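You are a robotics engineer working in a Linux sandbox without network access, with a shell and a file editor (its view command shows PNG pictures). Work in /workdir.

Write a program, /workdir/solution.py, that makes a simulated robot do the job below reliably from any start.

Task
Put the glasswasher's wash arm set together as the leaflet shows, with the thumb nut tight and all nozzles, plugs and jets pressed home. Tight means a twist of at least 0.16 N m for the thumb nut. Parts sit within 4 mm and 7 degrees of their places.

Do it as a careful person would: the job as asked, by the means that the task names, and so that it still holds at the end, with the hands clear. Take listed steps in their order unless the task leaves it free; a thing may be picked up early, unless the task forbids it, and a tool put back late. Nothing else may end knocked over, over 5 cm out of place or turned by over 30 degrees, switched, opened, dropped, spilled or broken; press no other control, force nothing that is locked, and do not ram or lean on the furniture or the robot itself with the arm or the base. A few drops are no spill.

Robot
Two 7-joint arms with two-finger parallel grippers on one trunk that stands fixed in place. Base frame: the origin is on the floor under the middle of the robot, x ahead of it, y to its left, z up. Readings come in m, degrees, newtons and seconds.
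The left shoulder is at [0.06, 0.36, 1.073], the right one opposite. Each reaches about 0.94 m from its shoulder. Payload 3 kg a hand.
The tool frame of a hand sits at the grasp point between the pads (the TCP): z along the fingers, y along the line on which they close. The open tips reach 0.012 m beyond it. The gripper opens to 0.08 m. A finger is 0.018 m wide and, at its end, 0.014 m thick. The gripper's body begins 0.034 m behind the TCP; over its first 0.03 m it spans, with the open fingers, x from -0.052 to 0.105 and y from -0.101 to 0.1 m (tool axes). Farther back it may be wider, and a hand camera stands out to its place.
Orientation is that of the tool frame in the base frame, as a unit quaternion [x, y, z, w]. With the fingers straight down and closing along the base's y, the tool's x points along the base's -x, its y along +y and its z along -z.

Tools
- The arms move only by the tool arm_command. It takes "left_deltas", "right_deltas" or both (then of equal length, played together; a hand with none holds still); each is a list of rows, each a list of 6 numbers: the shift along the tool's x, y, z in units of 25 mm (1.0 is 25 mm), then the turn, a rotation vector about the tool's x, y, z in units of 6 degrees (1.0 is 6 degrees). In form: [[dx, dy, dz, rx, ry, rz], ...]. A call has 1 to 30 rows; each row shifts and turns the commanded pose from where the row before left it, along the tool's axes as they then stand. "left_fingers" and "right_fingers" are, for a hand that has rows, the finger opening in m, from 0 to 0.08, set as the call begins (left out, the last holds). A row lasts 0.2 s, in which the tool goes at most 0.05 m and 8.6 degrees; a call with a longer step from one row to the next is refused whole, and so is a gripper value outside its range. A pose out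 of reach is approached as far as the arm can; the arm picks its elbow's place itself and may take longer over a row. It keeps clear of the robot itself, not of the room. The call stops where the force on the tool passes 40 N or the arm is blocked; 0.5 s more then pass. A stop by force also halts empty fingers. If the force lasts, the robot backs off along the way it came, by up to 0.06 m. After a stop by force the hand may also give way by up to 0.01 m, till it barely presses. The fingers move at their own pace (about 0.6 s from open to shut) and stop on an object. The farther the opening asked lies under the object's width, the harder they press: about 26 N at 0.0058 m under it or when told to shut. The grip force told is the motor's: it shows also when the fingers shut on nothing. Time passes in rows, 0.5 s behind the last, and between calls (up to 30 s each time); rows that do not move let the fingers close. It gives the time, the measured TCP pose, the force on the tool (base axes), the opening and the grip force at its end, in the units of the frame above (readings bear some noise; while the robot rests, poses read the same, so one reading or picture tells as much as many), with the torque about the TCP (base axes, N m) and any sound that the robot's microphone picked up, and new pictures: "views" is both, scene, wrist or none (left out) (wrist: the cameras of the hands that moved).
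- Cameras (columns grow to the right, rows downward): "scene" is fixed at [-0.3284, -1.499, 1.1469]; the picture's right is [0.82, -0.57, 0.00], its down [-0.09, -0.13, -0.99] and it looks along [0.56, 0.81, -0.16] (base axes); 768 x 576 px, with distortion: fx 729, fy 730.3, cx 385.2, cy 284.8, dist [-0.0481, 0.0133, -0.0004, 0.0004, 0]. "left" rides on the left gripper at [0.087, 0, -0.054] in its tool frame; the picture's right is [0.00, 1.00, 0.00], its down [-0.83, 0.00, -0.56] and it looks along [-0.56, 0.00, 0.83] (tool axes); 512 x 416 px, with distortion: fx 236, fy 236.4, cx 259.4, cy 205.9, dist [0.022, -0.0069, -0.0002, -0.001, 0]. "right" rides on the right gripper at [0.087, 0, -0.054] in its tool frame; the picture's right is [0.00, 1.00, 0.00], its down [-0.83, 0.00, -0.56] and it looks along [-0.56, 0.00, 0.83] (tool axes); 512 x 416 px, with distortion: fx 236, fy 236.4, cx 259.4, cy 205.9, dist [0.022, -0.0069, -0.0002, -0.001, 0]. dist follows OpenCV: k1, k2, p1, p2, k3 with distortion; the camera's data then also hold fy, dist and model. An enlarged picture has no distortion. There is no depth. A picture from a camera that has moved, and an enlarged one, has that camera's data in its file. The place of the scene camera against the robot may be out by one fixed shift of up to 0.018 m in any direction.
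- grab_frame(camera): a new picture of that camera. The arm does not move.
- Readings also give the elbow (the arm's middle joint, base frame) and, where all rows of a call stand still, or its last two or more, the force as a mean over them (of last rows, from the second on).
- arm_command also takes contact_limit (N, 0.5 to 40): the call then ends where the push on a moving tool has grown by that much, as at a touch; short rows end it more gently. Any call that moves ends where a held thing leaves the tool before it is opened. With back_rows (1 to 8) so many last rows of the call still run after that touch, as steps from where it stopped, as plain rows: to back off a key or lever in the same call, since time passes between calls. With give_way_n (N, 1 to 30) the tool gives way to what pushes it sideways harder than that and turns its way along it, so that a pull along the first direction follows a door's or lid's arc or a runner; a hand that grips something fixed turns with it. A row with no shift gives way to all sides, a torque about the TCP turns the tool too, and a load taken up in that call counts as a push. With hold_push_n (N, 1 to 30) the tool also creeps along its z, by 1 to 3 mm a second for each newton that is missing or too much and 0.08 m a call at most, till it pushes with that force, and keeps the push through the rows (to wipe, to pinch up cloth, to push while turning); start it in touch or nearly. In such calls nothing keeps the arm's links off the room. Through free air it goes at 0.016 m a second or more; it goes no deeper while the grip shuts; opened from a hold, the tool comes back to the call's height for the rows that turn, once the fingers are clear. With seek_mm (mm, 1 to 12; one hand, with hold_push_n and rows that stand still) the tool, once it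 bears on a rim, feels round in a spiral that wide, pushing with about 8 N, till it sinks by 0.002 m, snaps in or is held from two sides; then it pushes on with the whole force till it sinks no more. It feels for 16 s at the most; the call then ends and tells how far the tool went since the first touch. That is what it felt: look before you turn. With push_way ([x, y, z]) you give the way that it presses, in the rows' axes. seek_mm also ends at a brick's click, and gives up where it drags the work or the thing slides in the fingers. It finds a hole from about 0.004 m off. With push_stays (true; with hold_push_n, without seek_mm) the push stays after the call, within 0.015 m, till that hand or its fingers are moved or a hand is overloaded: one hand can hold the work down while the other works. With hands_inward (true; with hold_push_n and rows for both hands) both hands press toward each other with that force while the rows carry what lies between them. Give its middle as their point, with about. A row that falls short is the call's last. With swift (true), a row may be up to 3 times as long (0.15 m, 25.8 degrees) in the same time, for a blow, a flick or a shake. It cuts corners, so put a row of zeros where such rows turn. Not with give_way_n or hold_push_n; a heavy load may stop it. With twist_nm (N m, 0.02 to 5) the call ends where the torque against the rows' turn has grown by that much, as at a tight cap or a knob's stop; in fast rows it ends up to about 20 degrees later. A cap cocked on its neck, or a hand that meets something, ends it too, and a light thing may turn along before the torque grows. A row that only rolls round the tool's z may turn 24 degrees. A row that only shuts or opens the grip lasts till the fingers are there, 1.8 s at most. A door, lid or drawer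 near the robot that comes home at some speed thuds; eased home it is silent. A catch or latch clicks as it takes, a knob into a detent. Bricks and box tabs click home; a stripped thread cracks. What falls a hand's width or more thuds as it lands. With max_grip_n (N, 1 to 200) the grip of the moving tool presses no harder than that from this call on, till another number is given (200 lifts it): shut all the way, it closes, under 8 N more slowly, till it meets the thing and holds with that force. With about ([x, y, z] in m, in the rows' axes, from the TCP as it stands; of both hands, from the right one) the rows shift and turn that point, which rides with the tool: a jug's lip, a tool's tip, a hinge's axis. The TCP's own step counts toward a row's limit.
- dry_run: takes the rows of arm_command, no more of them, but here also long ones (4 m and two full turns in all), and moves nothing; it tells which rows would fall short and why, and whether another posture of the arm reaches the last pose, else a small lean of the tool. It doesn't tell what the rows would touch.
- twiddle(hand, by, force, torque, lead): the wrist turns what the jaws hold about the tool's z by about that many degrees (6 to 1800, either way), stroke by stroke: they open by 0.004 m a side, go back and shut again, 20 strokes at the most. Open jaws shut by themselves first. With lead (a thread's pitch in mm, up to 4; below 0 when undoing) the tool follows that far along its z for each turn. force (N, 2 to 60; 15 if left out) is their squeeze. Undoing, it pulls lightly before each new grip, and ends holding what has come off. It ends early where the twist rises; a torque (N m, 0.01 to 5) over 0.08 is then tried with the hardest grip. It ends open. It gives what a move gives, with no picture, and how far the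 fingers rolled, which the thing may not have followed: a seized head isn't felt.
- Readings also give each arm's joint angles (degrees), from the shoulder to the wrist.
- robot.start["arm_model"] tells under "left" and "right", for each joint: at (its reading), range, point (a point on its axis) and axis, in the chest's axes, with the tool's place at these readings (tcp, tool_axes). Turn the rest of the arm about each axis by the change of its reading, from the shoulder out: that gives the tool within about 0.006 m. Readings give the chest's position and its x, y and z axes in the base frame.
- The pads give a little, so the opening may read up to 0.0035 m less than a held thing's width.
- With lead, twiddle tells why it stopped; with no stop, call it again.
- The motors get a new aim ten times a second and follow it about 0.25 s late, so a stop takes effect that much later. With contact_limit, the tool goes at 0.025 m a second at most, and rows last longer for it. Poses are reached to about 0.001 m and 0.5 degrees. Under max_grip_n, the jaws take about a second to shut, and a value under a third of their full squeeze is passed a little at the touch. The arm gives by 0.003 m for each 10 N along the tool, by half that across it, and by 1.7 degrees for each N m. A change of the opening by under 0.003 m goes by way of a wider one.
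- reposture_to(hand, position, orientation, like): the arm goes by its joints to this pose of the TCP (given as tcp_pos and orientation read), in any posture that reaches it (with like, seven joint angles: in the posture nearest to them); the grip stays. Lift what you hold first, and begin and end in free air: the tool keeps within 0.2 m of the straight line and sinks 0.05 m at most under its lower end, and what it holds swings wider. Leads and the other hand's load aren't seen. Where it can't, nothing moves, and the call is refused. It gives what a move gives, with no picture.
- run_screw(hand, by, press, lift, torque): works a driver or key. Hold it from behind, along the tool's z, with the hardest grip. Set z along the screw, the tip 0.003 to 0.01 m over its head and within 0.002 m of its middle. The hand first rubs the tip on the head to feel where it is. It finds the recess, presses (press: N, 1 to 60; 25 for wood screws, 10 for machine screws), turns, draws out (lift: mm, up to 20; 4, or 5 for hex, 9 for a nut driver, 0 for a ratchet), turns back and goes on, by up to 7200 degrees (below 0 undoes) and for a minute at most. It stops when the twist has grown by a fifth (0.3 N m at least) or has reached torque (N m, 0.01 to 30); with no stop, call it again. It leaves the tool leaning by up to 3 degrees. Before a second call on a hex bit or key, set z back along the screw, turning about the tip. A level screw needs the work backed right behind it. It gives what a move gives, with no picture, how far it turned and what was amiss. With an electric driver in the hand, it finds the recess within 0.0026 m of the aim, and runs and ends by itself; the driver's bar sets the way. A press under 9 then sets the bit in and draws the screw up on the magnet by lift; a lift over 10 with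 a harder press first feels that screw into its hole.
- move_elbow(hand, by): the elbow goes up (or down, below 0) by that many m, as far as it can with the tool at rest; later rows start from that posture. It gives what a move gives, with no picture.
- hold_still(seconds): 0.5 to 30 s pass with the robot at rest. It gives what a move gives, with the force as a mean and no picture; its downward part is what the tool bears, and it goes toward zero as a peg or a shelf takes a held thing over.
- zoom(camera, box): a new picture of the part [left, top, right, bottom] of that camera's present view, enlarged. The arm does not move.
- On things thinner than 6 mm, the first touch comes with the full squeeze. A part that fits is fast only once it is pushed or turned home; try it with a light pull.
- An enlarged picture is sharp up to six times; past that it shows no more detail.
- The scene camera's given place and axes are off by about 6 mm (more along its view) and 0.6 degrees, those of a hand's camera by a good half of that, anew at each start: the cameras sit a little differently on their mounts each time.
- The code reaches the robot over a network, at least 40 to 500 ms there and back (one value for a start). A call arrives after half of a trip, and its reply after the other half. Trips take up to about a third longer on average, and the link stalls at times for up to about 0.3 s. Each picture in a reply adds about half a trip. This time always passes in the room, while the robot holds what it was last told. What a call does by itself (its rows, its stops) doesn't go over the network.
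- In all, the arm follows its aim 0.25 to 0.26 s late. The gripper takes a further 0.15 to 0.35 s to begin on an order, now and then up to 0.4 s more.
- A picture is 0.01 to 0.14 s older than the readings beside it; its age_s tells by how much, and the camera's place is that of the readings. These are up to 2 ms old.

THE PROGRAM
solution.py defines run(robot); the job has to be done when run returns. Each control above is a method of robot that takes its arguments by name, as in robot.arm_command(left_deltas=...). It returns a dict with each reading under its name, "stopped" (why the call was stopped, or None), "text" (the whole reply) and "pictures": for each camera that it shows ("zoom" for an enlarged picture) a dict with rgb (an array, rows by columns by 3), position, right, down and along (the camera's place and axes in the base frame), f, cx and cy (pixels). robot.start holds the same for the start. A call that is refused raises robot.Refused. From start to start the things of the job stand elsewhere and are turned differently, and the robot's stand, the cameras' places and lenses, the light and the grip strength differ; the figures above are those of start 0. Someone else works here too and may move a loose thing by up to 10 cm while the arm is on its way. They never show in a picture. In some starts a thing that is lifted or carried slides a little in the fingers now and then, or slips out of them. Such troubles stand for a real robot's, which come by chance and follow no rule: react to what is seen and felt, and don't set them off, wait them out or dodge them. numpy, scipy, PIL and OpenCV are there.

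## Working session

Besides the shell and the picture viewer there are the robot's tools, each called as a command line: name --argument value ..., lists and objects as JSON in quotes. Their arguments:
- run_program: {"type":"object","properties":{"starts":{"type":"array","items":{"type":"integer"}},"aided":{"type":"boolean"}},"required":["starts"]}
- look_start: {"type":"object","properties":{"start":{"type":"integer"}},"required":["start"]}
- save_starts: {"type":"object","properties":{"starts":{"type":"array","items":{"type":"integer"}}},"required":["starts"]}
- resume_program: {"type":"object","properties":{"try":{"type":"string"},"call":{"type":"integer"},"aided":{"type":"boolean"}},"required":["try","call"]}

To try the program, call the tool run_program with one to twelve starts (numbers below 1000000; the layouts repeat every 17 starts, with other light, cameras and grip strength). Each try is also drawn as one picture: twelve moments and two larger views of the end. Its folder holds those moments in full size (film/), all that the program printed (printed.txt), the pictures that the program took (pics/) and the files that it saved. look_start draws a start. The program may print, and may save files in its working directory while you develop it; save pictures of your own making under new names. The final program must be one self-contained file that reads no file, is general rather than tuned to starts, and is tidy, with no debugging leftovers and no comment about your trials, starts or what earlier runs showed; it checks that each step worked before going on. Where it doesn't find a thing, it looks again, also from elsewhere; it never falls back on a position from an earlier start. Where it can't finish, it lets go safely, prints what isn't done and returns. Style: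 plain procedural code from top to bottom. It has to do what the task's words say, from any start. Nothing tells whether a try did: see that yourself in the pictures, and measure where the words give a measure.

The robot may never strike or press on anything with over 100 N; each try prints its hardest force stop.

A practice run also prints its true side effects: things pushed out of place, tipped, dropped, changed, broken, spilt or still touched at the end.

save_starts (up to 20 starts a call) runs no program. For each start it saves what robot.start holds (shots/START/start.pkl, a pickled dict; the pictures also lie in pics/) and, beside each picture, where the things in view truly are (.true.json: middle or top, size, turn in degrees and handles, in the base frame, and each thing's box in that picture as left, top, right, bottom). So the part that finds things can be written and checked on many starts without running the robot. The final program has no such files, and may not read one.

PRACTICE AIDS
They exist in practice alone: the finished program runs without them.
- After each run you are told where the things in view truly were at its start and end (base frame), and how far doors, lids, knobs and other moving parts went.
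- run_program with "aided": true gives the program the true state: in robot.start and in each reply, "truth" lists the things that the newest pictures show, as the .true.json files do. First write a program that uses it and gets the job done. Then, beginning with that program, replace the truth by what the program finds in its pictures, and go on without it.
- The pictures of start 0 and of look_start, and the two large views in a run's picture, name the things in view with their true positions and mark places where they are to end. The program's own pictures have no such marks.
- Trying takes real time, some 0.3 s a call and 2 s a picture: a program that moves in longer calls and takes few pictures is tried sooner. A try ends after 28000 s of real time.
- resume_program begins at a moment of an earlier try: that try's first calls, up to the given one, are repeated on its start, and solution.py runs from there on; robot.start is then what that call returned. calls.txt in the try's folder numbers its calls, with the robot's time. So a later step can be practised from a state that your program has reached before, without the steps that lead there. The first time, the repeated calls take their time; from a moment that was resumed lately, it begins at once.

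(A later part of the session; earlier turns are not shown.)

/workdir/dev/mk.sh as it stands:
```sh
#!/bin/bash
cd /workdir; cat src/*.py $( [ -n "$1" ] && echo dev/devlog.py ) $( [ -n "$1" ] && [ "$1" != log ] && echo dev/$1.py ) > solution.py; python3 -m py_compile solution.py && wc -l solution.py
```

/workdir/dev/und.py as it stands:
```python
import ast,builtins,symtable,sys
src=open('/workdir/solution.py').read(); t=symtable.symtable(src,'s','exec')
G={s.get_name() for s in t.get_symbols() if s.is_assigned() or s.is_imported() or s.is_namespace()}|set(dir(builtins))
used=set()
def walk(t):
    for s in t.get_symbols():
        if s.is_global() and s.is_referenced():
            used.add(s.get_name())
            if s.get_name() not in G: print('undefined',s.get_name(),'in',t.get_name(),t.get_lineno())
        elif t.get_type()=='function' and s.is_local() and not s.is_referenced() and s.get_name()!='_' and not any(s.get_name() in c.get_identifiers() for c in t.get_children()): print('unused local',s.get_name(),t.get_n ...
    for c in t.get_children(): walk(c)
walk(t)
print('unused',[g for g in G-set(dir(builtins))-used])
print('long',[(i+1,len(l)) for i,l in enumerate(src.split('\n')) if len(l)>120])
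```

```bash
cd /workdir/dev; python3 dips.py 020 108,130 | cut -c1-120
```

```text
101 747 r130 #1 s 1 miss before [0.6,-0.3] rows -/23 4/9 spin   1.1 after [-0.6,-2.5,-1.4]
101 770 r130 #2 s-1 OK  before [0.4,1.2] rows 25/26 spin   0.0 after [-1.9,0.0,-5.2]
101 821 r130 #1 s 1 miss before [1.4,2.1] rows 17/22 spin   0.7 after [-0.1,-0.8,-1.0]
101 854 r130 #2 s-1 OK  before [4.1,0.3] rows -/26 4/8 spin  -0.2 after [-0.3,0.2,-2.9]
101 1085 r108 #1 s 1 miss before [0.1,1.0] rows -/21 4/8 spin   1.1 after [0.5,-1.1,-1.6]
101 1117 r108 #2 s-1 OK  before [0.1,0.7] rows -/25 5/8 spin   0.6 after [0.4,0.4,-3.1]
101 1182 r108 #1 s 1 miss before [1.2,-0.1] rows 15/24 spin   0.1 after [0.2,-0.3,-1.6]
101 1212 r108 #2 s-1 miss before [1.4,0.0] rows 18/24 spin   0.1 after [0.1,-2.1,-2.3]
101 1243 r108 #3 s 1 miss before [0.9,1.7] rows 16/16 spin  -0.3 after [1.6,0.3,0.2]
101 1273 r108 #4 s-1 miss before [1.6,-1.3] rows 15/24 spin   0.2 after [-0.0,-2.0,-1.8]
101 1303 r108 #5 s-1 miss before [1.2,2.0] rows -/16 3/8 spin  -0.2 after [1.7,2.0,0.1]
101 1326 r108 #6 s 1 miss before [1.4,-3.1] rows 21/21 spin  -1.2 after [1.2,-0.7,-0.1]
101 1443 r108 #1 s 1 miss before [1.1,1.0] rows -/20 4/8 spin   1.9 after [0.8,-2.8,0.0]
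101 1465 r108 #2 s-1 miss before [0.8,1.5] rows -/26 3/8 spin   0.0 after [1.9,-0.1,-0.2]
101 1496 r108 #3 s 1 miss before [-0.1,1.1] rows -/20 3/8 spin  -0.9 after [-0.3,3.2,-0.1]
101 1518 r108 #4 s-1 miss before [2.4,0.7] rows 25/27 spin   0.3 after [1.7,0.7,-0.3]
101 1549 r108 #5 s-1 OK  before [-1.2,1.6] rows 23/26 spin   0.7 after [-1.4,0.5,-2.7]
86 681 r130 #1 s 1 OK  before [1.4,1.1] rows 13/22 spin   0.3 after [-2.0,0.0,-4.3]
86 802 r130 #1 s 1 OK  before [-0.6,-1.2] rows 18/21 spin   0.2 after [-0.7,-0.1,-3.3]
86 1025 r108 #1 s 1 miss before [1.3,-0.3] rows -/22 3/8 spin  -3.0 after [0.1,5.8,-0.9]
86 1048 r108 #2 s-1 OK  before [0.6,0.4] rows -/26 4/8 spin   0.3 after [0.4,-0.3,-3.3]
86 1097 r108 #1 s 1 OK  before [-0.2,-0.8] rows 24/26 spin  -0.3 after [0.1,0.2,-5.1]
87 813 r130 #1 s 1 OK  before [2.5,0.5] rows 15/22 spin   0.3 after [-0.8,-0.1,-3.4]
87 861 r130 #1 s 1 miss before [0.4,0.4] rows -/23 5/9 spin  -1.0 after [0.1,2.6,-0.5]
87 883 r130 #2 s-1 OK  before [-1.2,1.4] rows 18/27 spin   0.5 after [1.9,0.2,-4.6]
87 1037 r108 #1 s 1 miss before [0.5,-0.7] rows -/22 4/8 spin   2.4 after [-1.2,-5.0,-0.2]
87 1061 r108 #2 s-1 miss before [1.2,-0.5] rows 15/25 spin   0.3 after [1.4,-0.1,-1.8]
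87 1091 r108 #3 s 1 OK  before [0.0,-0.3] rows 22/22 spin   0.1 after [-0.3,-0.2,-3.2]
87 1141 r108 #1 s 1 OK  before [-0.0,-1.1] rows 16/22 spin   0.2 after [-0.1,-0.4,-2.1]
88 709 r130 #1 s 1 miss before [0.5,0.1] rows -/23 4/9 spin  -1.6 after [-0.5,2.4,-0.9]
88 733 r130 #2 s-1 OK  before [0.5,-0.2] rows -/26 4/9 spin  -0.1 after [-0.7,0.1,-4.1]
88 784 r130 #1 s 1 OK  before [-1.7,-0.8] rows -/22 6/9 spin  -0.2 after [-1.4,-0.1,-5.6]
88 959 r108 #1 s 1 OK  before [1.4,-0.1] rows 17/21 spin  -0.2 after [-0.7,0.1,-3.6]
88 1216 r108 #1 s 1 miss before [0.8,0.3] rows 20/21 spin  -0.7 after [1.1,2.2,-0.2]
88 1239 r108 #2 s-1 OK  before [-0.5,8.5] rows -/24 4/8 spin  -0.2 after [0.2,1.7,-3.8]
89 708 r130 #1 s 1 miss before [0.8,-1.0] rows -/22 4/9 spin   0.9 after [0.4,-2.8,-0.3]
89 731 r130 #2 s-1 miss before [0.9,0.2] rows 19/27 spin  -1.2 after [-1.7,2.3,-0.8]
89 754 r130 #3 s 1 OK  before [2.5,0.2] rows -/22 4/8 spin  -0.3 after [2.7,0.1,-6.8]
89 804 r130 #1 s 1 miss before [-0.5,0.9] rows -/22 4/8 spin   2.1 after [0.1,-2.6,-1.3]
89 827 r130 #2 s-1 OK  before [-1.0,-0.3] rows 17/26 spin   0.4 after [1.0,0.1,-2.6]
89 1000 r108 #1 s 1 miss before [0.1,0.7] rows 22/22 spin  -4.9 after [0.1,8.5,-0.7]
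89 1021 r108 #2 s-1 OK  before [0.6,-0.4] rows -/25 4/8 spin   0.5 after [0.0,0.0,-5.3]
89 1071 r108 #1 s 1 miss before [-1.4,0.2] rows 9/24 spin  -0.2 after [0.7,1.4,-0.9]
89 1104 r108 #2 s-1 miss before [-0.9,1.0] rows -/24 3/8 spin   0.6 after [0.0,-0.4,-0.2]
89 1139 r108 #3 s 1 miss before [-0.6,-1.0] rows 15/16 spin   0.2 after [-1.4,-1.6,-2.2]
89 1173 r108 #4 s-1 miss before [-1.3,-0.8] rows -/24 8/8 spin  -0.4 after [-1.2,2.9,-3.1]
89 1198 r108 #5 s-1 miss before [-1.1,-4.5] rows -/24 6/8 spin  -0.1 after [-0.5,-1.9,-6.1]
89 1233 r108 #6 s 1 miss before [-0.6,1.7] rows -/24 7/8 spin  -0.1 after [-1.4,3.3,-6.3]
89 1331 r108 #1 s 1 OK  before [1.2,-1.4] rows -/26 6/8 spin  -0.1 after [-0.2,0.3,-4.1]
90 699 r130 #1 s 1 miss before [1.6,-0.2] rows -/23 4/9 spin  -1.2 after [2.0,1.9,-1.0]
90 721 r130 #2 s-1 OK  before [1.3,-0.6] rows -/26 7/9 spin  -0.1 after [1.0,0.0,-5.5]
90 770 r130 #1 s 1 miss before [-0.6,-0.4] rows -/23 5/9 spin  -0.1 after [0.4,1.4,-2.0]
90 802 r130 #2 s-1 OK  before [-1.0,0.2] rows -/27 7/9 spin   0.2 after [-0.8,0.0,-5.1]
90 962 r108 #1 s 1 miss before [0.0,0.1] rows -/22 3/8 spin   3.9 after [-0.7,-8.0,-1.5]
90 985 r108 #2 s-1 OK  before [-0.6,-0.0] rows 15/25 spin   0.1 after [-0.2,-0.1,-3.9]
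90 1096 r108 #1 s 1 miss before [1.2,-0.3] rows 17/20 spin  -3.6 after [1.5,5.6,-0.1]
90 1117 r108 #2 s-1 OK  before [0.8,0.7] rows 16/25 spin   0.0 after [0.4,-0.3,-1.6]
92 693 r130 #1 s 1 miss before [0.4,-0.9] rows -/23 4/9 spin  -1.2 after [1.1,2.4,-1.6]
92 724 r130 #2 s-1 miss before [0.7,-0.9] rows -/26 4/9 spin  -1.5 after [-0.2,2.7,-1.0]
92 747 r130 #3 s 1 OK  before [-0.5,-0.6] rows 18/23 spin  -0.3 after [-1.1,-0.1,-2.8]
92 796 r130 #1 s 1 miss before [1.0,-1.2] rows -/23 4/9 spin  -1.9 after [1.0,4.1,-0.9]
92 818 r130 #2 s-1 OK  before [0.9,-1.0] rows 21/27 spin  -0.4 after [-0.1,-0.1,-3.3]
92 986 r108 #1 s 1 OK  before [-1.1,-0.1] rows -/22 4/8 spin   0.2 after [-1.4,0.2,-4.5]
92 1038 r108 #1 s 1 OK  before [-1.4,0.4] rows -/22 4/8 spin   0.2 after [-0.3,-0.2,-2.8]
93 646 r130 #1 s 1 miss before [-1.2,-1.3] rows -/22 5/9 spin  -2.9 after [0.5,5.9,-1.4]
93 670 r130 #2 s-1 miss before [1.0,0.8] rows -/25 4/8 spin  -1.4 after [-0.6,2.6,-0.5]
93 692 r130 #3 s 1 OK  before [-2.4,-0.6] rows 20/23 spin  -0.4 after [-2.6,0.2,-5.1]
93 742 r130 #1 s 1 miss before [0.8,0.1] rows -/22 5/9 spin  -1.0 after [2.7,2.5,-0.5]
93 764 r130 #2 s-1 OK  before [1.1,0.8] rows -/23 5/8 spin  -0.1 after [2.6,-0.4,-6.0]
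93 966 r108 #1 s 1 miss before [0.3,-1.0] rows 19/22 spin  -3.3 after [3.0,6.6,-3.1]
93 989 r108 #2 s-1 miss before [0.5,0.1] rows -/26 3/8 spin   4.3 after [1.0,-9.4,-3.0]
93 1013 r108 #3 s 1 miss before [2.0,-0.7] rows -/23 3/8 spin  -4.6 after [0.9,7.9,-8.1]
93 1037 r108 #4 s-1 OK  before [1.7,-0.9] rows -/29 4/8 spin  -0.1 after [0.5,0.4,-11.5]
93 1115 r108 #1 s 1 miss before [-0.6,-0.4] rows -/21 4/8 spin  -0.3 after [1.0,1.5,-0.1]
93 1149 r108 #2 s-1 miss before [-1.2,0.4] rows -/25 4/8 spin  -1.0 after [-0.9,2.1,-0.2]
93 1173 r108 #3 s 1 miss before [0.2,4.2] rows -/25 3/8 spin  -0.6 after [-0.6,3.1,-0.6]
93 1197 r108 #4 s-1 OK  before [-1.1,2.1] rows -/16 4/8 spin   0.5 after [0.1,-1.3,-2.9]
94 718 r130 #1 s 1 OK  before [1.3,0.6] rows 18/23 spin   0.3 after [-0.2,-0.0,-3.7]
94 849 r130 #1 s 1 OK  before [0.4,-0.7] rows 18/21 spin  -0.1 after [-1.2,-0.1,-3.0]
94 1040 r108 #1 s 1 miss before [-0.2,-0.8] rows -/22 4/8 spin  -0.7 after [-0.5,1.1,-2.0]
94 1074 r108 #2 s-1 OK  before [-0.5,-0.1] rows 23/26 spin  -0.2 after [0.6,-0.1,-2.2]
94 1124 r108 #1 s 1 OK  before [-0.2,0.9] rows 15/22 spin   0.4 after [0.4,0.2,-2.8]
98 836 r130 #1 s 1 miss before [0.1,-2.0] rows -/27 6/9 spin   1.5 after [-0.4,-4.3,-2.7]
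98 860 r130 #2 s-1 miss before [-0.5,-1.0] rows -/26 5/9 spin  -1.5 after [-0.2,1.9,-2.9]
98 893 r130 #3 s 1 OK  before [-1.1,-1.2] rows -/23 6/9 spin   0.2 after [-2.7,-1.2,-6.1]
98 943 r130 #1 s 1 OK  before [0.9,0.4] rows -/22 6/9 spin   0.1 after [0.4,0.0,-4.1]
98 1091 r108 #1 s 1 OK  before [-0.7,-1.3] rows -/22 4/8 spin  -0.5 after [-0.1,0.2,-5.4]
98 1142 r108 #1 s 1 OK  before [-2.6,-0.4] rows -/26 5/8 spin  -0.6 after [-1.2,0.6,-3.7]
99 666 r130 #1 s 1 miss before [0.9,-0.9] rows -/22 5/9 spin   0.5 after [1.6,-0.3,-3.5]
99 698 r130 #2 s-1 OK  before [2.5,-0.5] rows 23/25 spin  -0.2 after [-2.7,-0.1,-5.2]
99 767 r130 #1 s 1 OK  before [-1.5,0.0] rows 22/22 spin  -0.1 after [-0.8,-0.1,-4.0]
99 917 r108 #1 s 1 OK  before [0.5,1.1] rows 16/22 spin   0.3 after [-0.8,-0.2,-2.8]
99 965 r108 #1 s 1 miss before [0.5,-1.1] rows -/22 4/8 spin  -2.8 after [0.8,3.7,-1.8]
99 987 r108 #2 s-1 OK  before [0.9,-1.1] rows -/26 5/8 spin  -0.2 after [0.8,-0.2,-3.2]
r 40 first 20 / 22 all 22 / 24
r 58 first 17 / 22 all 22 / 31
r 69 first 22 / 22 all 22 / 22
r 98 first 17 / 22 all 22 / 27
r 108 first 10 / 24 all 22 / 54
r 130 first 8 / 22 all 22 / 40
```

```bash
cd /workdir; cat src/40_fit.py src/60_find.py
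```

```text
# ---------------------------------------------------------------- fitting a shape to the edges in pictures

FAINT = 0.005


def inside(shape, points, skin=0.0):
    """Which of these points, given in the shape's own frame, lie deeper than skin in its material."""
    x, y, z = np.moveaxis(points, -1, 0)
    result = np.zeros(x.shape, bool)
    if len(shape["profile"]):
        radii, heights = shape["profile"].T
        result |= np.hypot(x, y) < np.interp(z, heights, radii, left=0, right=0) - skin
    for low, high in shape["boxes"]:
        result |= ((points > low + skin) & (points < high - skin)).all(axis=-1)
    for along, radius, floor in shape["holes"]:
        result &= (np.hypot(x - along, y) > radius + skin) | (z < floor)
    return result


def outline(shape, eye, spacing):
    """Points and directions along a shape's edges as seen from the eye, in the shape's own frame."""
    lines = list(shape["lines"])
    for (r0, z0), (r1, z1) in zip(shape["profile"], shape["profile"][1:]):
        if z1 - z0 > 1.5 * MM:
            cosine = (r0 + (eye[2] - z0) * (r1 - r0) / (z1 - z0)) / max(np.hypot(*eye[:2]), 1e-6)
            for side in (-1, 1) if abs(cosine) < 1 else ():
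                way = level(bearing(eye) + side * np.degrees(np.arccos(cosine)))
                lines.append((r0 * way + z0 * UP, r1 * way + z1 * UP))
    points, ways = [], []
    for a, b in lines:
        count = int(np.clip(np.linalg.norm(b - a) / spacing, 2, 60))
        points.append(a + (np.arange(count)[:, None] + 0.5) / count * (b - a))
        ways.append(np.tile(unit(b - a), (count, 1)))
    for along, radius, z in shape["rims"]:
        count = int(np.clip(2 * np.pi * radius / spacing, 12, 120))
        angles = np.arange(count) * 2 * np.pi / count
        cos, sin = np.cos(angles), np.sin(angles)
        points.append(np.column_stack([along + radius * cos, radius * sin, np.full(count, z)]))
        ways.append(np.column_stack([-sin, cos, np.zeros(count)]))
    return np.vstack(points), np.vstack(ways)


def visible_edges(shape, place, view, blockers=()):
    """The points of a shape's edges that a view shows (base frame), with their normals in the picture."""
    eye = apply(inverse(place), view["camera"][:3, 3])
    points, ways = outline(shape, eye, 6 * np.linalg.norm(eye) / view["f"])
    ranges = np.linalg.norm(eye - points, axis=1, keepdims=True)
    steps = np.concatenate([[0.4, 0.8, 1.4, 2, 3], np.arange(4.5, 120, 3)])[:, None, None] * MM
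    sight = points + (eye - points) * np.minimum(steps / ranges, 1)
    shown = ~inside(shape, sight, 0.05 * MM).any(axis=0)
    for other, other_place in blockers:
        shown &= ~inside(other, apply(inverse(other_place) @ place, sight)).any(axis=0)
    sight = eye + (points - eye) * np.minimum(np.arange(0.06, 0.17, 0.002)[:, None, None], ranges - 0.4 * MM) / ranges
    for other, other_place in view["in front"]:
        if other is not shape:
            shown &= ~inside(other, apply(inverse(other_place) @ place, sight)).any(axis=0)
    pixels = project(view, apply(place, points))
    shown &= ((pixels > 3) & (pixels < np.array(view["rgb"].shape[1::-1]) - 4)).all(axis=1)
    along = project(view, apply(place, points + 0.1 * MM * ways)) - pixels
    normals = along[:, ::-1] * [1, -1] / np.maximum(np.linalg.norm(along, axis=1, keepdims=True), 1e-9)
    return apply(place, points[shown]), normals[shown]


def sample(image, pixels):
    """Bilinear samples at an array (rows, columns, 2) of pixels."""
    return cv2.remap(image, pixels.astype(np.float32), None, cv2.INTER_LINEAR).reshape(*pixels.shape[:2], -1)


def smooth(view):
    if "smooth" not in view:
        view["smooth"] = cv2.GaussianBlur(view["rgb"].astype(np.float32), (0, 0), 0.9)
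    return view["smooth"]


def edge_field(image):
    """The thin edges of an image as vectors at twice their angle, of a length up to one."""
    gx, gy = (cv2.Sobel(image, cv2.CV_32F, *order, scale=1 / 8) for order in ((1, 0), (0, 1)))
    cos, sin = (gx * gx - gy * gy).mean(axis=-1), 2 * (gx * gy).mean(axis=-1)
    power = np.hypot(cos, sin) + 1e-9
    angle = np.arctan2(sin, cos) / 2
    grid = np.dstack(np.meshgrid(np.arange(image.shape[1]), np.arange(image.shape[0])))
    step = np.dstack([np.cos(angle), np.sin(angle)])
    ridge = (power >= sample(power, grid + step)[..., 0]) & (power > sample(power, grid - step)[..., 0])
    faint = (FAINT * (image.mean(axis=-1) + 40)) ** 2
    return np.dstack([cos, sin]) * (ridge * power / (power ** 2 + faint ** 2))[..., None]


def blurred_edges(view, blur):
    if "edges" not in view:
        view["edges"] = edge_field(view.get("tinted", smooth(view)))
    return cv2.GaussianBlur(view["edges"], (0, 0), blur) * np.float32(2.5 * blur)


def pixel_rates(view, points, pivot, axes):
    """How the points' pixels move with shifts along the axes (m) and turns about them (degrees)."""
    motions = [np.broadcast_to(axis, points.shape) for axis in axes.T]
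    motions += [np.cross(axis, points - pivot) * np.pi / 180 for axis in axes.T]
    here = project(view, points)
    return np.stack([(project(view, points + 1e-5 * m) - here) / 1e-5 for m in motions], axis=-1)


def nudged(place, change, axes):
    rotation = Rotation.from_rotvec(axes @ change[3:], degrees=True).as_matrix()
    return pose(place[:3, 3] + axes @ change[:3], rotation @ place[:3, :3])


def search(shape, place, views, spread, axes, blockers):
    """The best of many random poses within the spread, narrowed down over a few rounds."""
    parts = []
    for view in views:
        points, normals = visible_edges(shape, place, view, blockers)
        if len(points):
            every = len(points) // 150 + 1
            points, (nx, ny) = points[::every], normals[::every].T
            rates = pixel_rates(view, points, place[:3, 3], axes) * spread
            parts.append((view, project(view, points), rates, np.column_stack([nx * nx - ny * ny, 2 * nx * ny])))
    if not parts:
        return place
    sway = np.mean([np.sqrt((rates ** 2).mean(axis=(0, 1))) for _, _, rates, _ in parts], axis=0)
    random = np.random.default_rng(0)
    changes = random.uniform(-1, 1, (2000, 6))
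    blur = 1.5
    while np.prod(np.maximum(sway / blur, 1)) > 600:
        blur *= 1.2
    while True:
        scores = 0
        for view, pixels, rates, doubled in parts:
            moved = pixels + np.einsum("pij,nj->npi", rates, changes)
            scores = scores + (sample(blurred_edges(view, blur), moved) * doubled).sum(axis=(1, 2))
        best = changes[np.argsort(-scores)[:25]]
        if blur <= 1.5:
            return nudged(place, best[0] * spread, axes)
        jitter = random.normal(size=(30, 25, 6)) * np.minimum(0.6 * blur / np.maximum(sway, 1e-9), 0.3)
        changes = np.clip(np.vstack([best, (best + jitter).reshape(-1, 6)]), -1, 1)
        blur /= 1.6


def edges_near(view, pixels, normals, reach):
    """Offsets (pixels) and strengths (0 to 1) of the edges that cross each point's normal."""
    steps = np.arange(-reach - 2, reach + 3)
    across = pixels[:, None] + steps[None, :, None] * normals[:, None]
    along = (normals[:, ::-1] * [1, -1])[:, None]
    profile = sum(sample(smooth(view), across + shift * along) for shift in (-2, 0, 2)) / 3
    slope = np.sqrt(((profile[:, 2:] - profile[:, :-2]) ** 2).mean(axis=-1)) / 2
    before, here, after = slope[:, :-2], slope[:, 1:-1], slope[:, 2:]
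    peak = (here > before) & (here >= after)
    offsets = steps[2:-2] + np.where(peak, (after - before) / np.maximum(4 * here - 2 * before - 2 * after, 1e-6), 0)
    faint = FAINT * (profile[:, 2:-2].mean(axis=-1) + 40)
    steepest = slope.max(axis=1, keepdims=True).clip(1e-6)
    return offsets, peak * here ** 4 / (here ** 4 + faint ** 4) * (here / steepest) ** 0.5


def refine(shape, place, views, spread, axes, blockers, anchor):
    """Draws the shape's edges onto the nearest edges in the views. Also gives the share that found one."""
    support = 0.0
    for width in (3.0, 2.0, 1.4, 1.0):
        found = []
        for view in views:
            points, normals = visible_edges(shape, place, view, blockers)
            if len(points):
                rates = np.einsum("pi,pij->pj", normals, pixel_rates(view, points, place[:3, 3], axes))
                found.append((rates * spread, *edges_near(view, project(view, points), normals, int(3 * width) + 1)))
        if sum(len(part[0]) for part in found) < 12:
            return place, 0.0
        rates, offsets, strengths = (np.concatenate(part) for part in zip(*found))
        drift = np.concatenate([axes.T @ (place[:3, 3] - anchor[:3, 3]),
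                                axes.T @ rotation_vector(place[:3, :3] @ anchor[:3, :3].T)]) / spread
        change = np.zeros(6)
        for _ in range(6):
            match = strengths * np.exp(-0.5 * ((offsets - (rates @ change)[:, None]) / width) ** 2)
            shares = match / (match.sum(axis=1, keepdims=True) + 0.1) / (3 * width) ** 2
            change = np.linalg.solve(rates.T * shares.sum(axis=1) @ rates + 4 * np.eye(6),
                                     rates.T @ (shares * offsets).sum(axis=1) - 4 * drift)
        place = nudged(place, change * spread, axes)
        support = (strengths * (np.abs(offsets - (rates @ change)[:, None]) < 1.5)).max(axis=1).mean()
    return place, float(support)


def fit(shape, place, views, shift, tilt, axes=np.eye(3), blockers=()):
    """The pose near place at which the shape best fits the views, and how well it does (0 to 1).

    shift (mm) and tilt (degrees) say how far it may be off along and about each of the axes.
    """
    spread = np.maximum(np.concatenate([np.broadcast_to(shift, 3) * MM, np.broadcast_to(tilt, 3)]), 1e-6)
    rough = search(shape, place, views, spread, axes, blockers)
    return refine(shape, rough, views, spread, axes, blockers, place)


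# ---------------------------------------------------------------- telling things by their colour and outline

HUES = {"nozzle": (195, 250), "plug": (-20, 18), "jet": (26, 116), "tray": (116, 170)}
GRID = 2 * MM
# A part on its side lies level or, if it is short enough, also dips onto its foot by so many degrees.
DIPS = {"plug": (0, 25), "nut": (0, 20)}


def hsv(view):
    if "hsv" not in view:
        view["hsv"] = cv2.cvtColor(smooth(view) * rig["white"][view["hand"]] / 255, cv2.COLOR_RGB2HSV)
    return np.moveaxis(view["hsv"], -1, 0)


def coloured(view, kind):
    """Which pixels have the colour of this kind of thing."""
    hue, saturation, value = hsv(view)
    if kind in HUES:
        low, high = HUES[kind]
        return (np.abs(wrap(hue - (low + high) / 2)) < (high - low) / 2) & (saturation > 0.28) & (value > 0.06)
    if kind in ("nut", "strainer"):
        span = int(0.09 * view["f"] / (view["camera"][2, 3] - bench["table"]))
        return (saturation < 0.25) & (value < 0.75 * cv2.blur(value, (span, span)))
    return saturation < 0.2


def cover(view, bodies):
    """The pixels that these convex bodies, each given by its points, cover in a view."""
    mask = np.zeros(view["rgb"].shape[:2], np.uint8)
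    for body in bodies:
        corners = cv2.convexHull(np.round(project(view, body) * 16).astype(np.int32))
        cv2.fillConvexPoly(mask, corners, 1, shift=4)
    return mask > 0


def bodies_of(shape, place):
    rings = [circle(*ring, 2 * MM) for ring in shape["profile"]]
    bodies = [corners_of(box[None]) for box in shape["boxes"]] + [np.vstack(pair) for pair in zip(rings, rings[1:])]
    return [apply(place, body) for body in bodies]


def grown(mask, pixels):
    return cv2.dilate(mask.astype(np.uint8), np.ones((2 * pixels + 1, 2 * pixels + 1))) > 0


def middle_pixel(mask):
    return np.argwhere(mask).mean(axis=0)[::-1]


def hidden(view, things):
    """The pixels that show the fingers, their load, the leaflet or one of these things, but for the hub's foot."""
    bodies = [bench["leaflet"]]
    for shape, place in view["in front"]:
        bodies += bodies_of(shape, place)
    for thing in things:
        bodies += bodies_of(SHAPES[thing["kind"]], thing["place"])[3 * (thing["kind"] == "hub"):]
    return grown(cover(view, bodies), 4) | (view["rgb"].max(axis=-1) == 0)


def rested(kind, middle, rotation):
    """The pose of a thing, turned like this, that rests on the floor under this middle."""
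    position = middle - rotation @ bounds(kind).mean(axis=0)
    position[2] = floor_at(middle) - (skin(kind) @ rotation[2]).min()
    return pose(position, rotation)


def attitude(place):
    return "upright" if place[2, 2] > 0.75 else "upside down" if place[2, 2] < -0.75 else "lying"


def on_table(points, margin=0.0):
    local = apply(inverse(bench["station"]), points)
    return (local[..., 0] > margin - 0.22) & (local[..., 0] < 0.42 - margin) & (np.abs(local[..., 1]) < 0.62 - margin)


def patches(view, kind, known):
    """The patches of a view that have the colour and about the size of this kind of small part."""
    free = ~hidden(view, known)
    mask = cv2.morphologyEx(cv2.medianBlur(np.uint8(coloured(view, kind) & free), 3), cv2.MORPH_CLOSE, np.ones((3, 3)))
    count, labels, stats, middles = cv2.connectedComponentsWithStats(mask)
    low, high = bounds(kind)
    found = []
    for label in range(1, count):
        point = at_height(view, middles[label], bench["table"] + 0.014)
        scale = view["f"] / apply(inverse(view["camera"]), point)[2]
        if on_table(point) and 0.3 < stats[label, 4] / ((high - low)[0] * scale) ** 2 < 5:
            corner = np.maximum(middles[label] - 0.03 * scale, 0).astype(int)
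            window = tuple(slice(start, start + int(0.06 * scale)) for start in corner[::-1])
            own = binary_fill_holes(labels[window] == label)
            if own.any():
                found.append({"point": point, "mask": own, "free": free[window], "rgb": own, "f": view["f"],
                              "camera": view["camera"], "middle": view["middle"] - corner})
    return found


def drawn_on(patch, kind, place):
    return cover(patch, bodies_of(SHAPES[kind], place)) & patch["free"]


def agreement(patch, kind, place):
    """How well (0 to 1) a part at this place would make the patch."""
    drawn = drawn_on(patch, kind, place)
    return (drawn & patch["mask"]).sum() / (drawn | patch["mask"]).sum()


def lay_onto(kind, rotation, patch):
    """Where a part that rests turned like this must be to make the patch, and how well the outlines then agree."""
    place = rested(kind, patch["point"], rotation)
    for _ in range(2):
        drawn = drawn_on(patch, kind, place)
        if drawn.any():
            here, there = at_height(patch, [middle_pixel(drawn), middle_pixel(patch["mask"])], patch["point"][2])
            place = rested(kind, apply(place, bounds(kind).mean(axis=0)) + there - here, rotation)
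    return place, agreement(patch, kind, place)


def resting_poses(kind, seen):
    """The ways a small part may rest, with how well each explains these patches of it. The best comes first."""
    rotations = [np.eye(3), turn([1, 0, 0], 180)]
    rotations += [turn(UP, yaw) @ turn([0, 1, 0], 90 - dip) for yaw in range(0, 360, 12) for dip in DIPS.get(kind, [0])]
    poses = []
    for rotation in rotations:
        places, agreements = zip(*[lay_onto(kind, rotation, patch) for patch in seen])
        poses.append((np.mean(agreements) + 0.04 * (rotation[2, 2] > 0.9), places[0]))
    return sorted(poses, key=first, reverse=True)


def find_small(kind, views, known):
    """Nozzles, plugs, jets or the nut, as a list of (how sure, pose)."""
    found = [patch for view in views for patch in patches(view, kind, known)]
    found.sort(key=lambda patch: np.linalg.norm(patch["point"] - patch["camera"][:3, 3]))
    results = []
    while found:
        same = [np.linalg.norm(patch["point"] - found[0]["point"]) < 0.015 for patch in found]
        results.append(resting_poses(kind, list(itertools.compress(found, same))[:3])[0])
        found = list(itertools.compress(found, np.logical_not(same)))
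    return results


def edges_from_above(views, height, known):
    """A grid over the bench at this height, with the views' edges on it and the share of green."""
    xs, ys = np.meshgrid(np.arange(-0.24, 0.44, GRID), np.arange(-0.7, 0.7, GRID))
    grid = np.dstack([xs, ys, np.full(xs.shape, height)]) + bench["station"][:3, 3]
    total, weights = 0, 1e-4
    for view in views:
        pixels = project(view, grid)
        free = sample(np.float32(~hidden(view, known)), pixels) > 0.99
        weight = free * np.exp(-((grid - view["camera"][:3, 3])[..., :2] ** 2).sum(axis=-1, keepdims=True) / 0.22 ** 2)
        layers = [edge_field(sample(smooth(view), pixels)), sample(np.float32(coloured(view, "tray")), pixels)]
        total, weights = total + weight * np.dstack(layers), weights + weight
    return grid, cv2.GaussianBlur(np.float32(total / weights), (0, 0), 1.2)


def likely_spots(kind, roll, views, known, count):
    """Where the edges of a part's upper face best match the edges seen from above, as a list of poses."""
    points, ways = (vectors @ turn([1, 0, 0], roll).T for vectors in outline(SHAPES[kind], 5 * UP, 1 * MM))
    points -= [0, points[:, 1].mean(), min(points[:, 2].min(), 0)]
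    top = {"hub": 12 * MM, "wash arm": 16 * MM, "nut": 25.8 * MM}.get(kind, points[:, 2].max())
    grid, layers = edges_from_above(views, top + (6 if kind in ARMS else 2) * MM, known)
    on_top = (np.abs(points[:, 2] - top) < 1.5 * MM) & (np.abs(ways[:, 2]) < 0.1)
    points, ways = points[on_top], ways[on_top]
    reach = int(np.linalg.norm(points[:, :2], axis=1).max() / GRID) + 2
    layers = cv2.copyMakeBorder(layers, reach, reach, reach, reach, cv2.BORDER_CONSTANT)
    best, yaws = np.full(grid.shape[:2], -1.0), np.zeros(grid.shape[:2])
    for yaw in range(0, 180, 2) if kind in ARMS else [0]:
        kernel = np.zeros((2 * reach + 1, 2 * reach + 1, 3), np.float32)
        wx, wy, _ = (ways @ turn(UP, yaw).T).T
        for share, values in ((1, [wy * wy - wx * wx, -2 * wx * wy, 0 * wx]), (0.75, [0 * wx, 0 * wx, 0 * wx - 0.15])):
            columns, rows, _ = np.round(points * share @ turn(UP, yaw).T / GRID).astype(int).T + reach
            np.add.at(kernel, (rows, columns), np.transpose(values) / len(points))
        score = cv2.matchTemplate(layers, kernel, cv2.TM_CCORR)
        yaws[score > best] = yaw
        best = np.maximum(best, score)
    best[~on_table(grid, 0.014)] = -1
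    spots = []
    for _ in range(count):
        at = np.unravel_index(best.argmax(), best.shape)
        spots.append(rested(kind, grid[at], turn(UP, yaws[at]) @ turn([1, 0, 0], roll)))
        best[np.linalg.norm(grid - grid[at], axis=-1) < 0.02 + reach * GRID / 3] = -1
    return spots


def nearest(views, point, count=2):
    return sorted(views, key=lambda view: np.linalg.norm(view["camera"][:3, 3] - point))[:count]


def colour_match(kind, place, view):
    """How well (0 to 1) a part's outline, put at this place, is filled with its colour. Of a peg, its head counts."""
    drawn = cover(view, bodies_of(SHAPES[kind], place)[3 * (kind in PEGS):])
    enough = 0.8 if kind in (*ARMS, "hub") else 0.45
    return min(coloured(view, kind)[drawn].mean() / enough, 1) if drawn.any() else 0.0


def rolled(kind, place, degrees):
    middle = pose([0, 0, section_of(kind)[1] / 2])
    return place @ middle @ pose(rotation=turn([1, 0, 0], degrees)) @ inverse(middle)


def edge_support(shape, place, views):
    """The share of a shape's edges, put at this place, that the views show."""
    return refine(shape, place, views, np.full(6, 1e-6), np.eye(3), (), place)[1]


def fit_arm(kind, spot, rolls, views):
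    """How sure it is that an arm lies near this spot, rolled by about one of these angles, and its pose."""
    axes = turn(UP, bearing(spot[:3, 0]))
    best = (None, -1)
    for roll in rolls:
        start = rolled(kind, shifted(spot, 4 * MM * UP), roll)
        best = max(best, fit(SHAPES[kind], start, views, (8, 6, 8), (18, 3, 2), axes), key=second)
        if best[1] > 0.87:
            break
    lines = SHAPES[kind]["lines"]
    ends = dict(SHAPES[kind], rims=[], lines=lines[np.abs(lines[:, :, 0].mean(axis=1)) > 0.1])
    return best[1] * min(edge_support(ends, best[0], views) / 0.5, 1), best[0]


def find_large(kind, views, known):
    """The hub, the arms, the strainer, the rings or the nut, as a list of (how sure, pose)."""
    results = []
    for roll in (0, 90) if kind == "rinse arm" else (0,):
        for spot in likely_spots(kind, roll, views, known, 2 * COUNTS[kind] + 1):
            near = nearest(views, spot[:3, 3])
            if kind in ARMS:
                sure, place = fit_arm(kind, spot, (0,) if roll else (0, 35, -35), near)
            else:
                spot[2, 3] = bench["table"] if kind == "hub" else spot[2, 3]
                sure, place = max((fit(SHAPES[kind], spot, [view], (5, 5, 0), 0)[::-1] for view in near), key=first)
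            results.append((sure * colour_match(kind, place, near[0]), place))
            if sum(sure > 0.78 for sure, _ in results) == COUNTS[kind]:
                return results
    return results
```

```bash
cd /workdir; dev/mk.sh; python3 dev/und.py | grep -v "unused local"; grep -n -i -E "open\(|pickle|truth|devlog|dbg|debug|trial|start ?[0-9]|run ?0|earlier|todo" solution.py; grep -n "^import\|^from\|print(" solution.py; grep -n "^ *#" solution.py | grep -v -- "-----"; md5sum solution.py; cp solution.py dev/solution_plain021.py; head -5 runs/020_start86/calls.txt | cut -c1-250; ls runs/020_start86; ls runs/020_start86/pics | tail -5
```

```text
2472 solution.py
unused ['run']
long []
5:import itertools
7:import cv2
8:import numpy as np
9:from scipy.ndimage import binary_fill_holes
10:from scipy.spatial import KDTree
11:from scipy.spatial.transform import Rotation
905:            print(f"The {hand} arm keeps its posture here: {refusal}.")
2426:            print(f"Trouble: {trouble}.")
2455:            print(f"Trouble: {trouble}.")
2467:        print(f"Stopped: {trouble}.")
2470:    print(f"Not fitted: {', '.join(left)}." if left else "The wash arm set is together.")
20:# What is known of the robot and of the bench. run() fills both.
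420:# The leaflet: what goes on the spindle, with the height of its seat, and then which holes of which arm the pegs take.
426:# How far a mounted arm tilts under a light push.
620:# The palm, the box on its back, the camera's strut, the camera, the flange and the wrist (tool frame).
937:# A part on its side lies level or, if it is short enough, also dips onto its foot by so many degrees.
1398:# How high (mm) the fingertips stay above the underside of a part that stands upright.
1400:# The parts that may be let go above their seat, with a cost for each metre that they then have to fall.
aef7e21b5fea1f3164a7e1299049fd08  solution.py
1 1.1 s hold_still
2 3.8 s arm_command
3 4.0 s grab_frame
4 4.3 s zoom
5 4.6 s zoom
calls.txt
film
film.png
log.txt
pics
printed.txt
rec.pkl
solution.py
620_left.png
623_zoom.json
623_zoom.png
624_left.json
624_left.png
```

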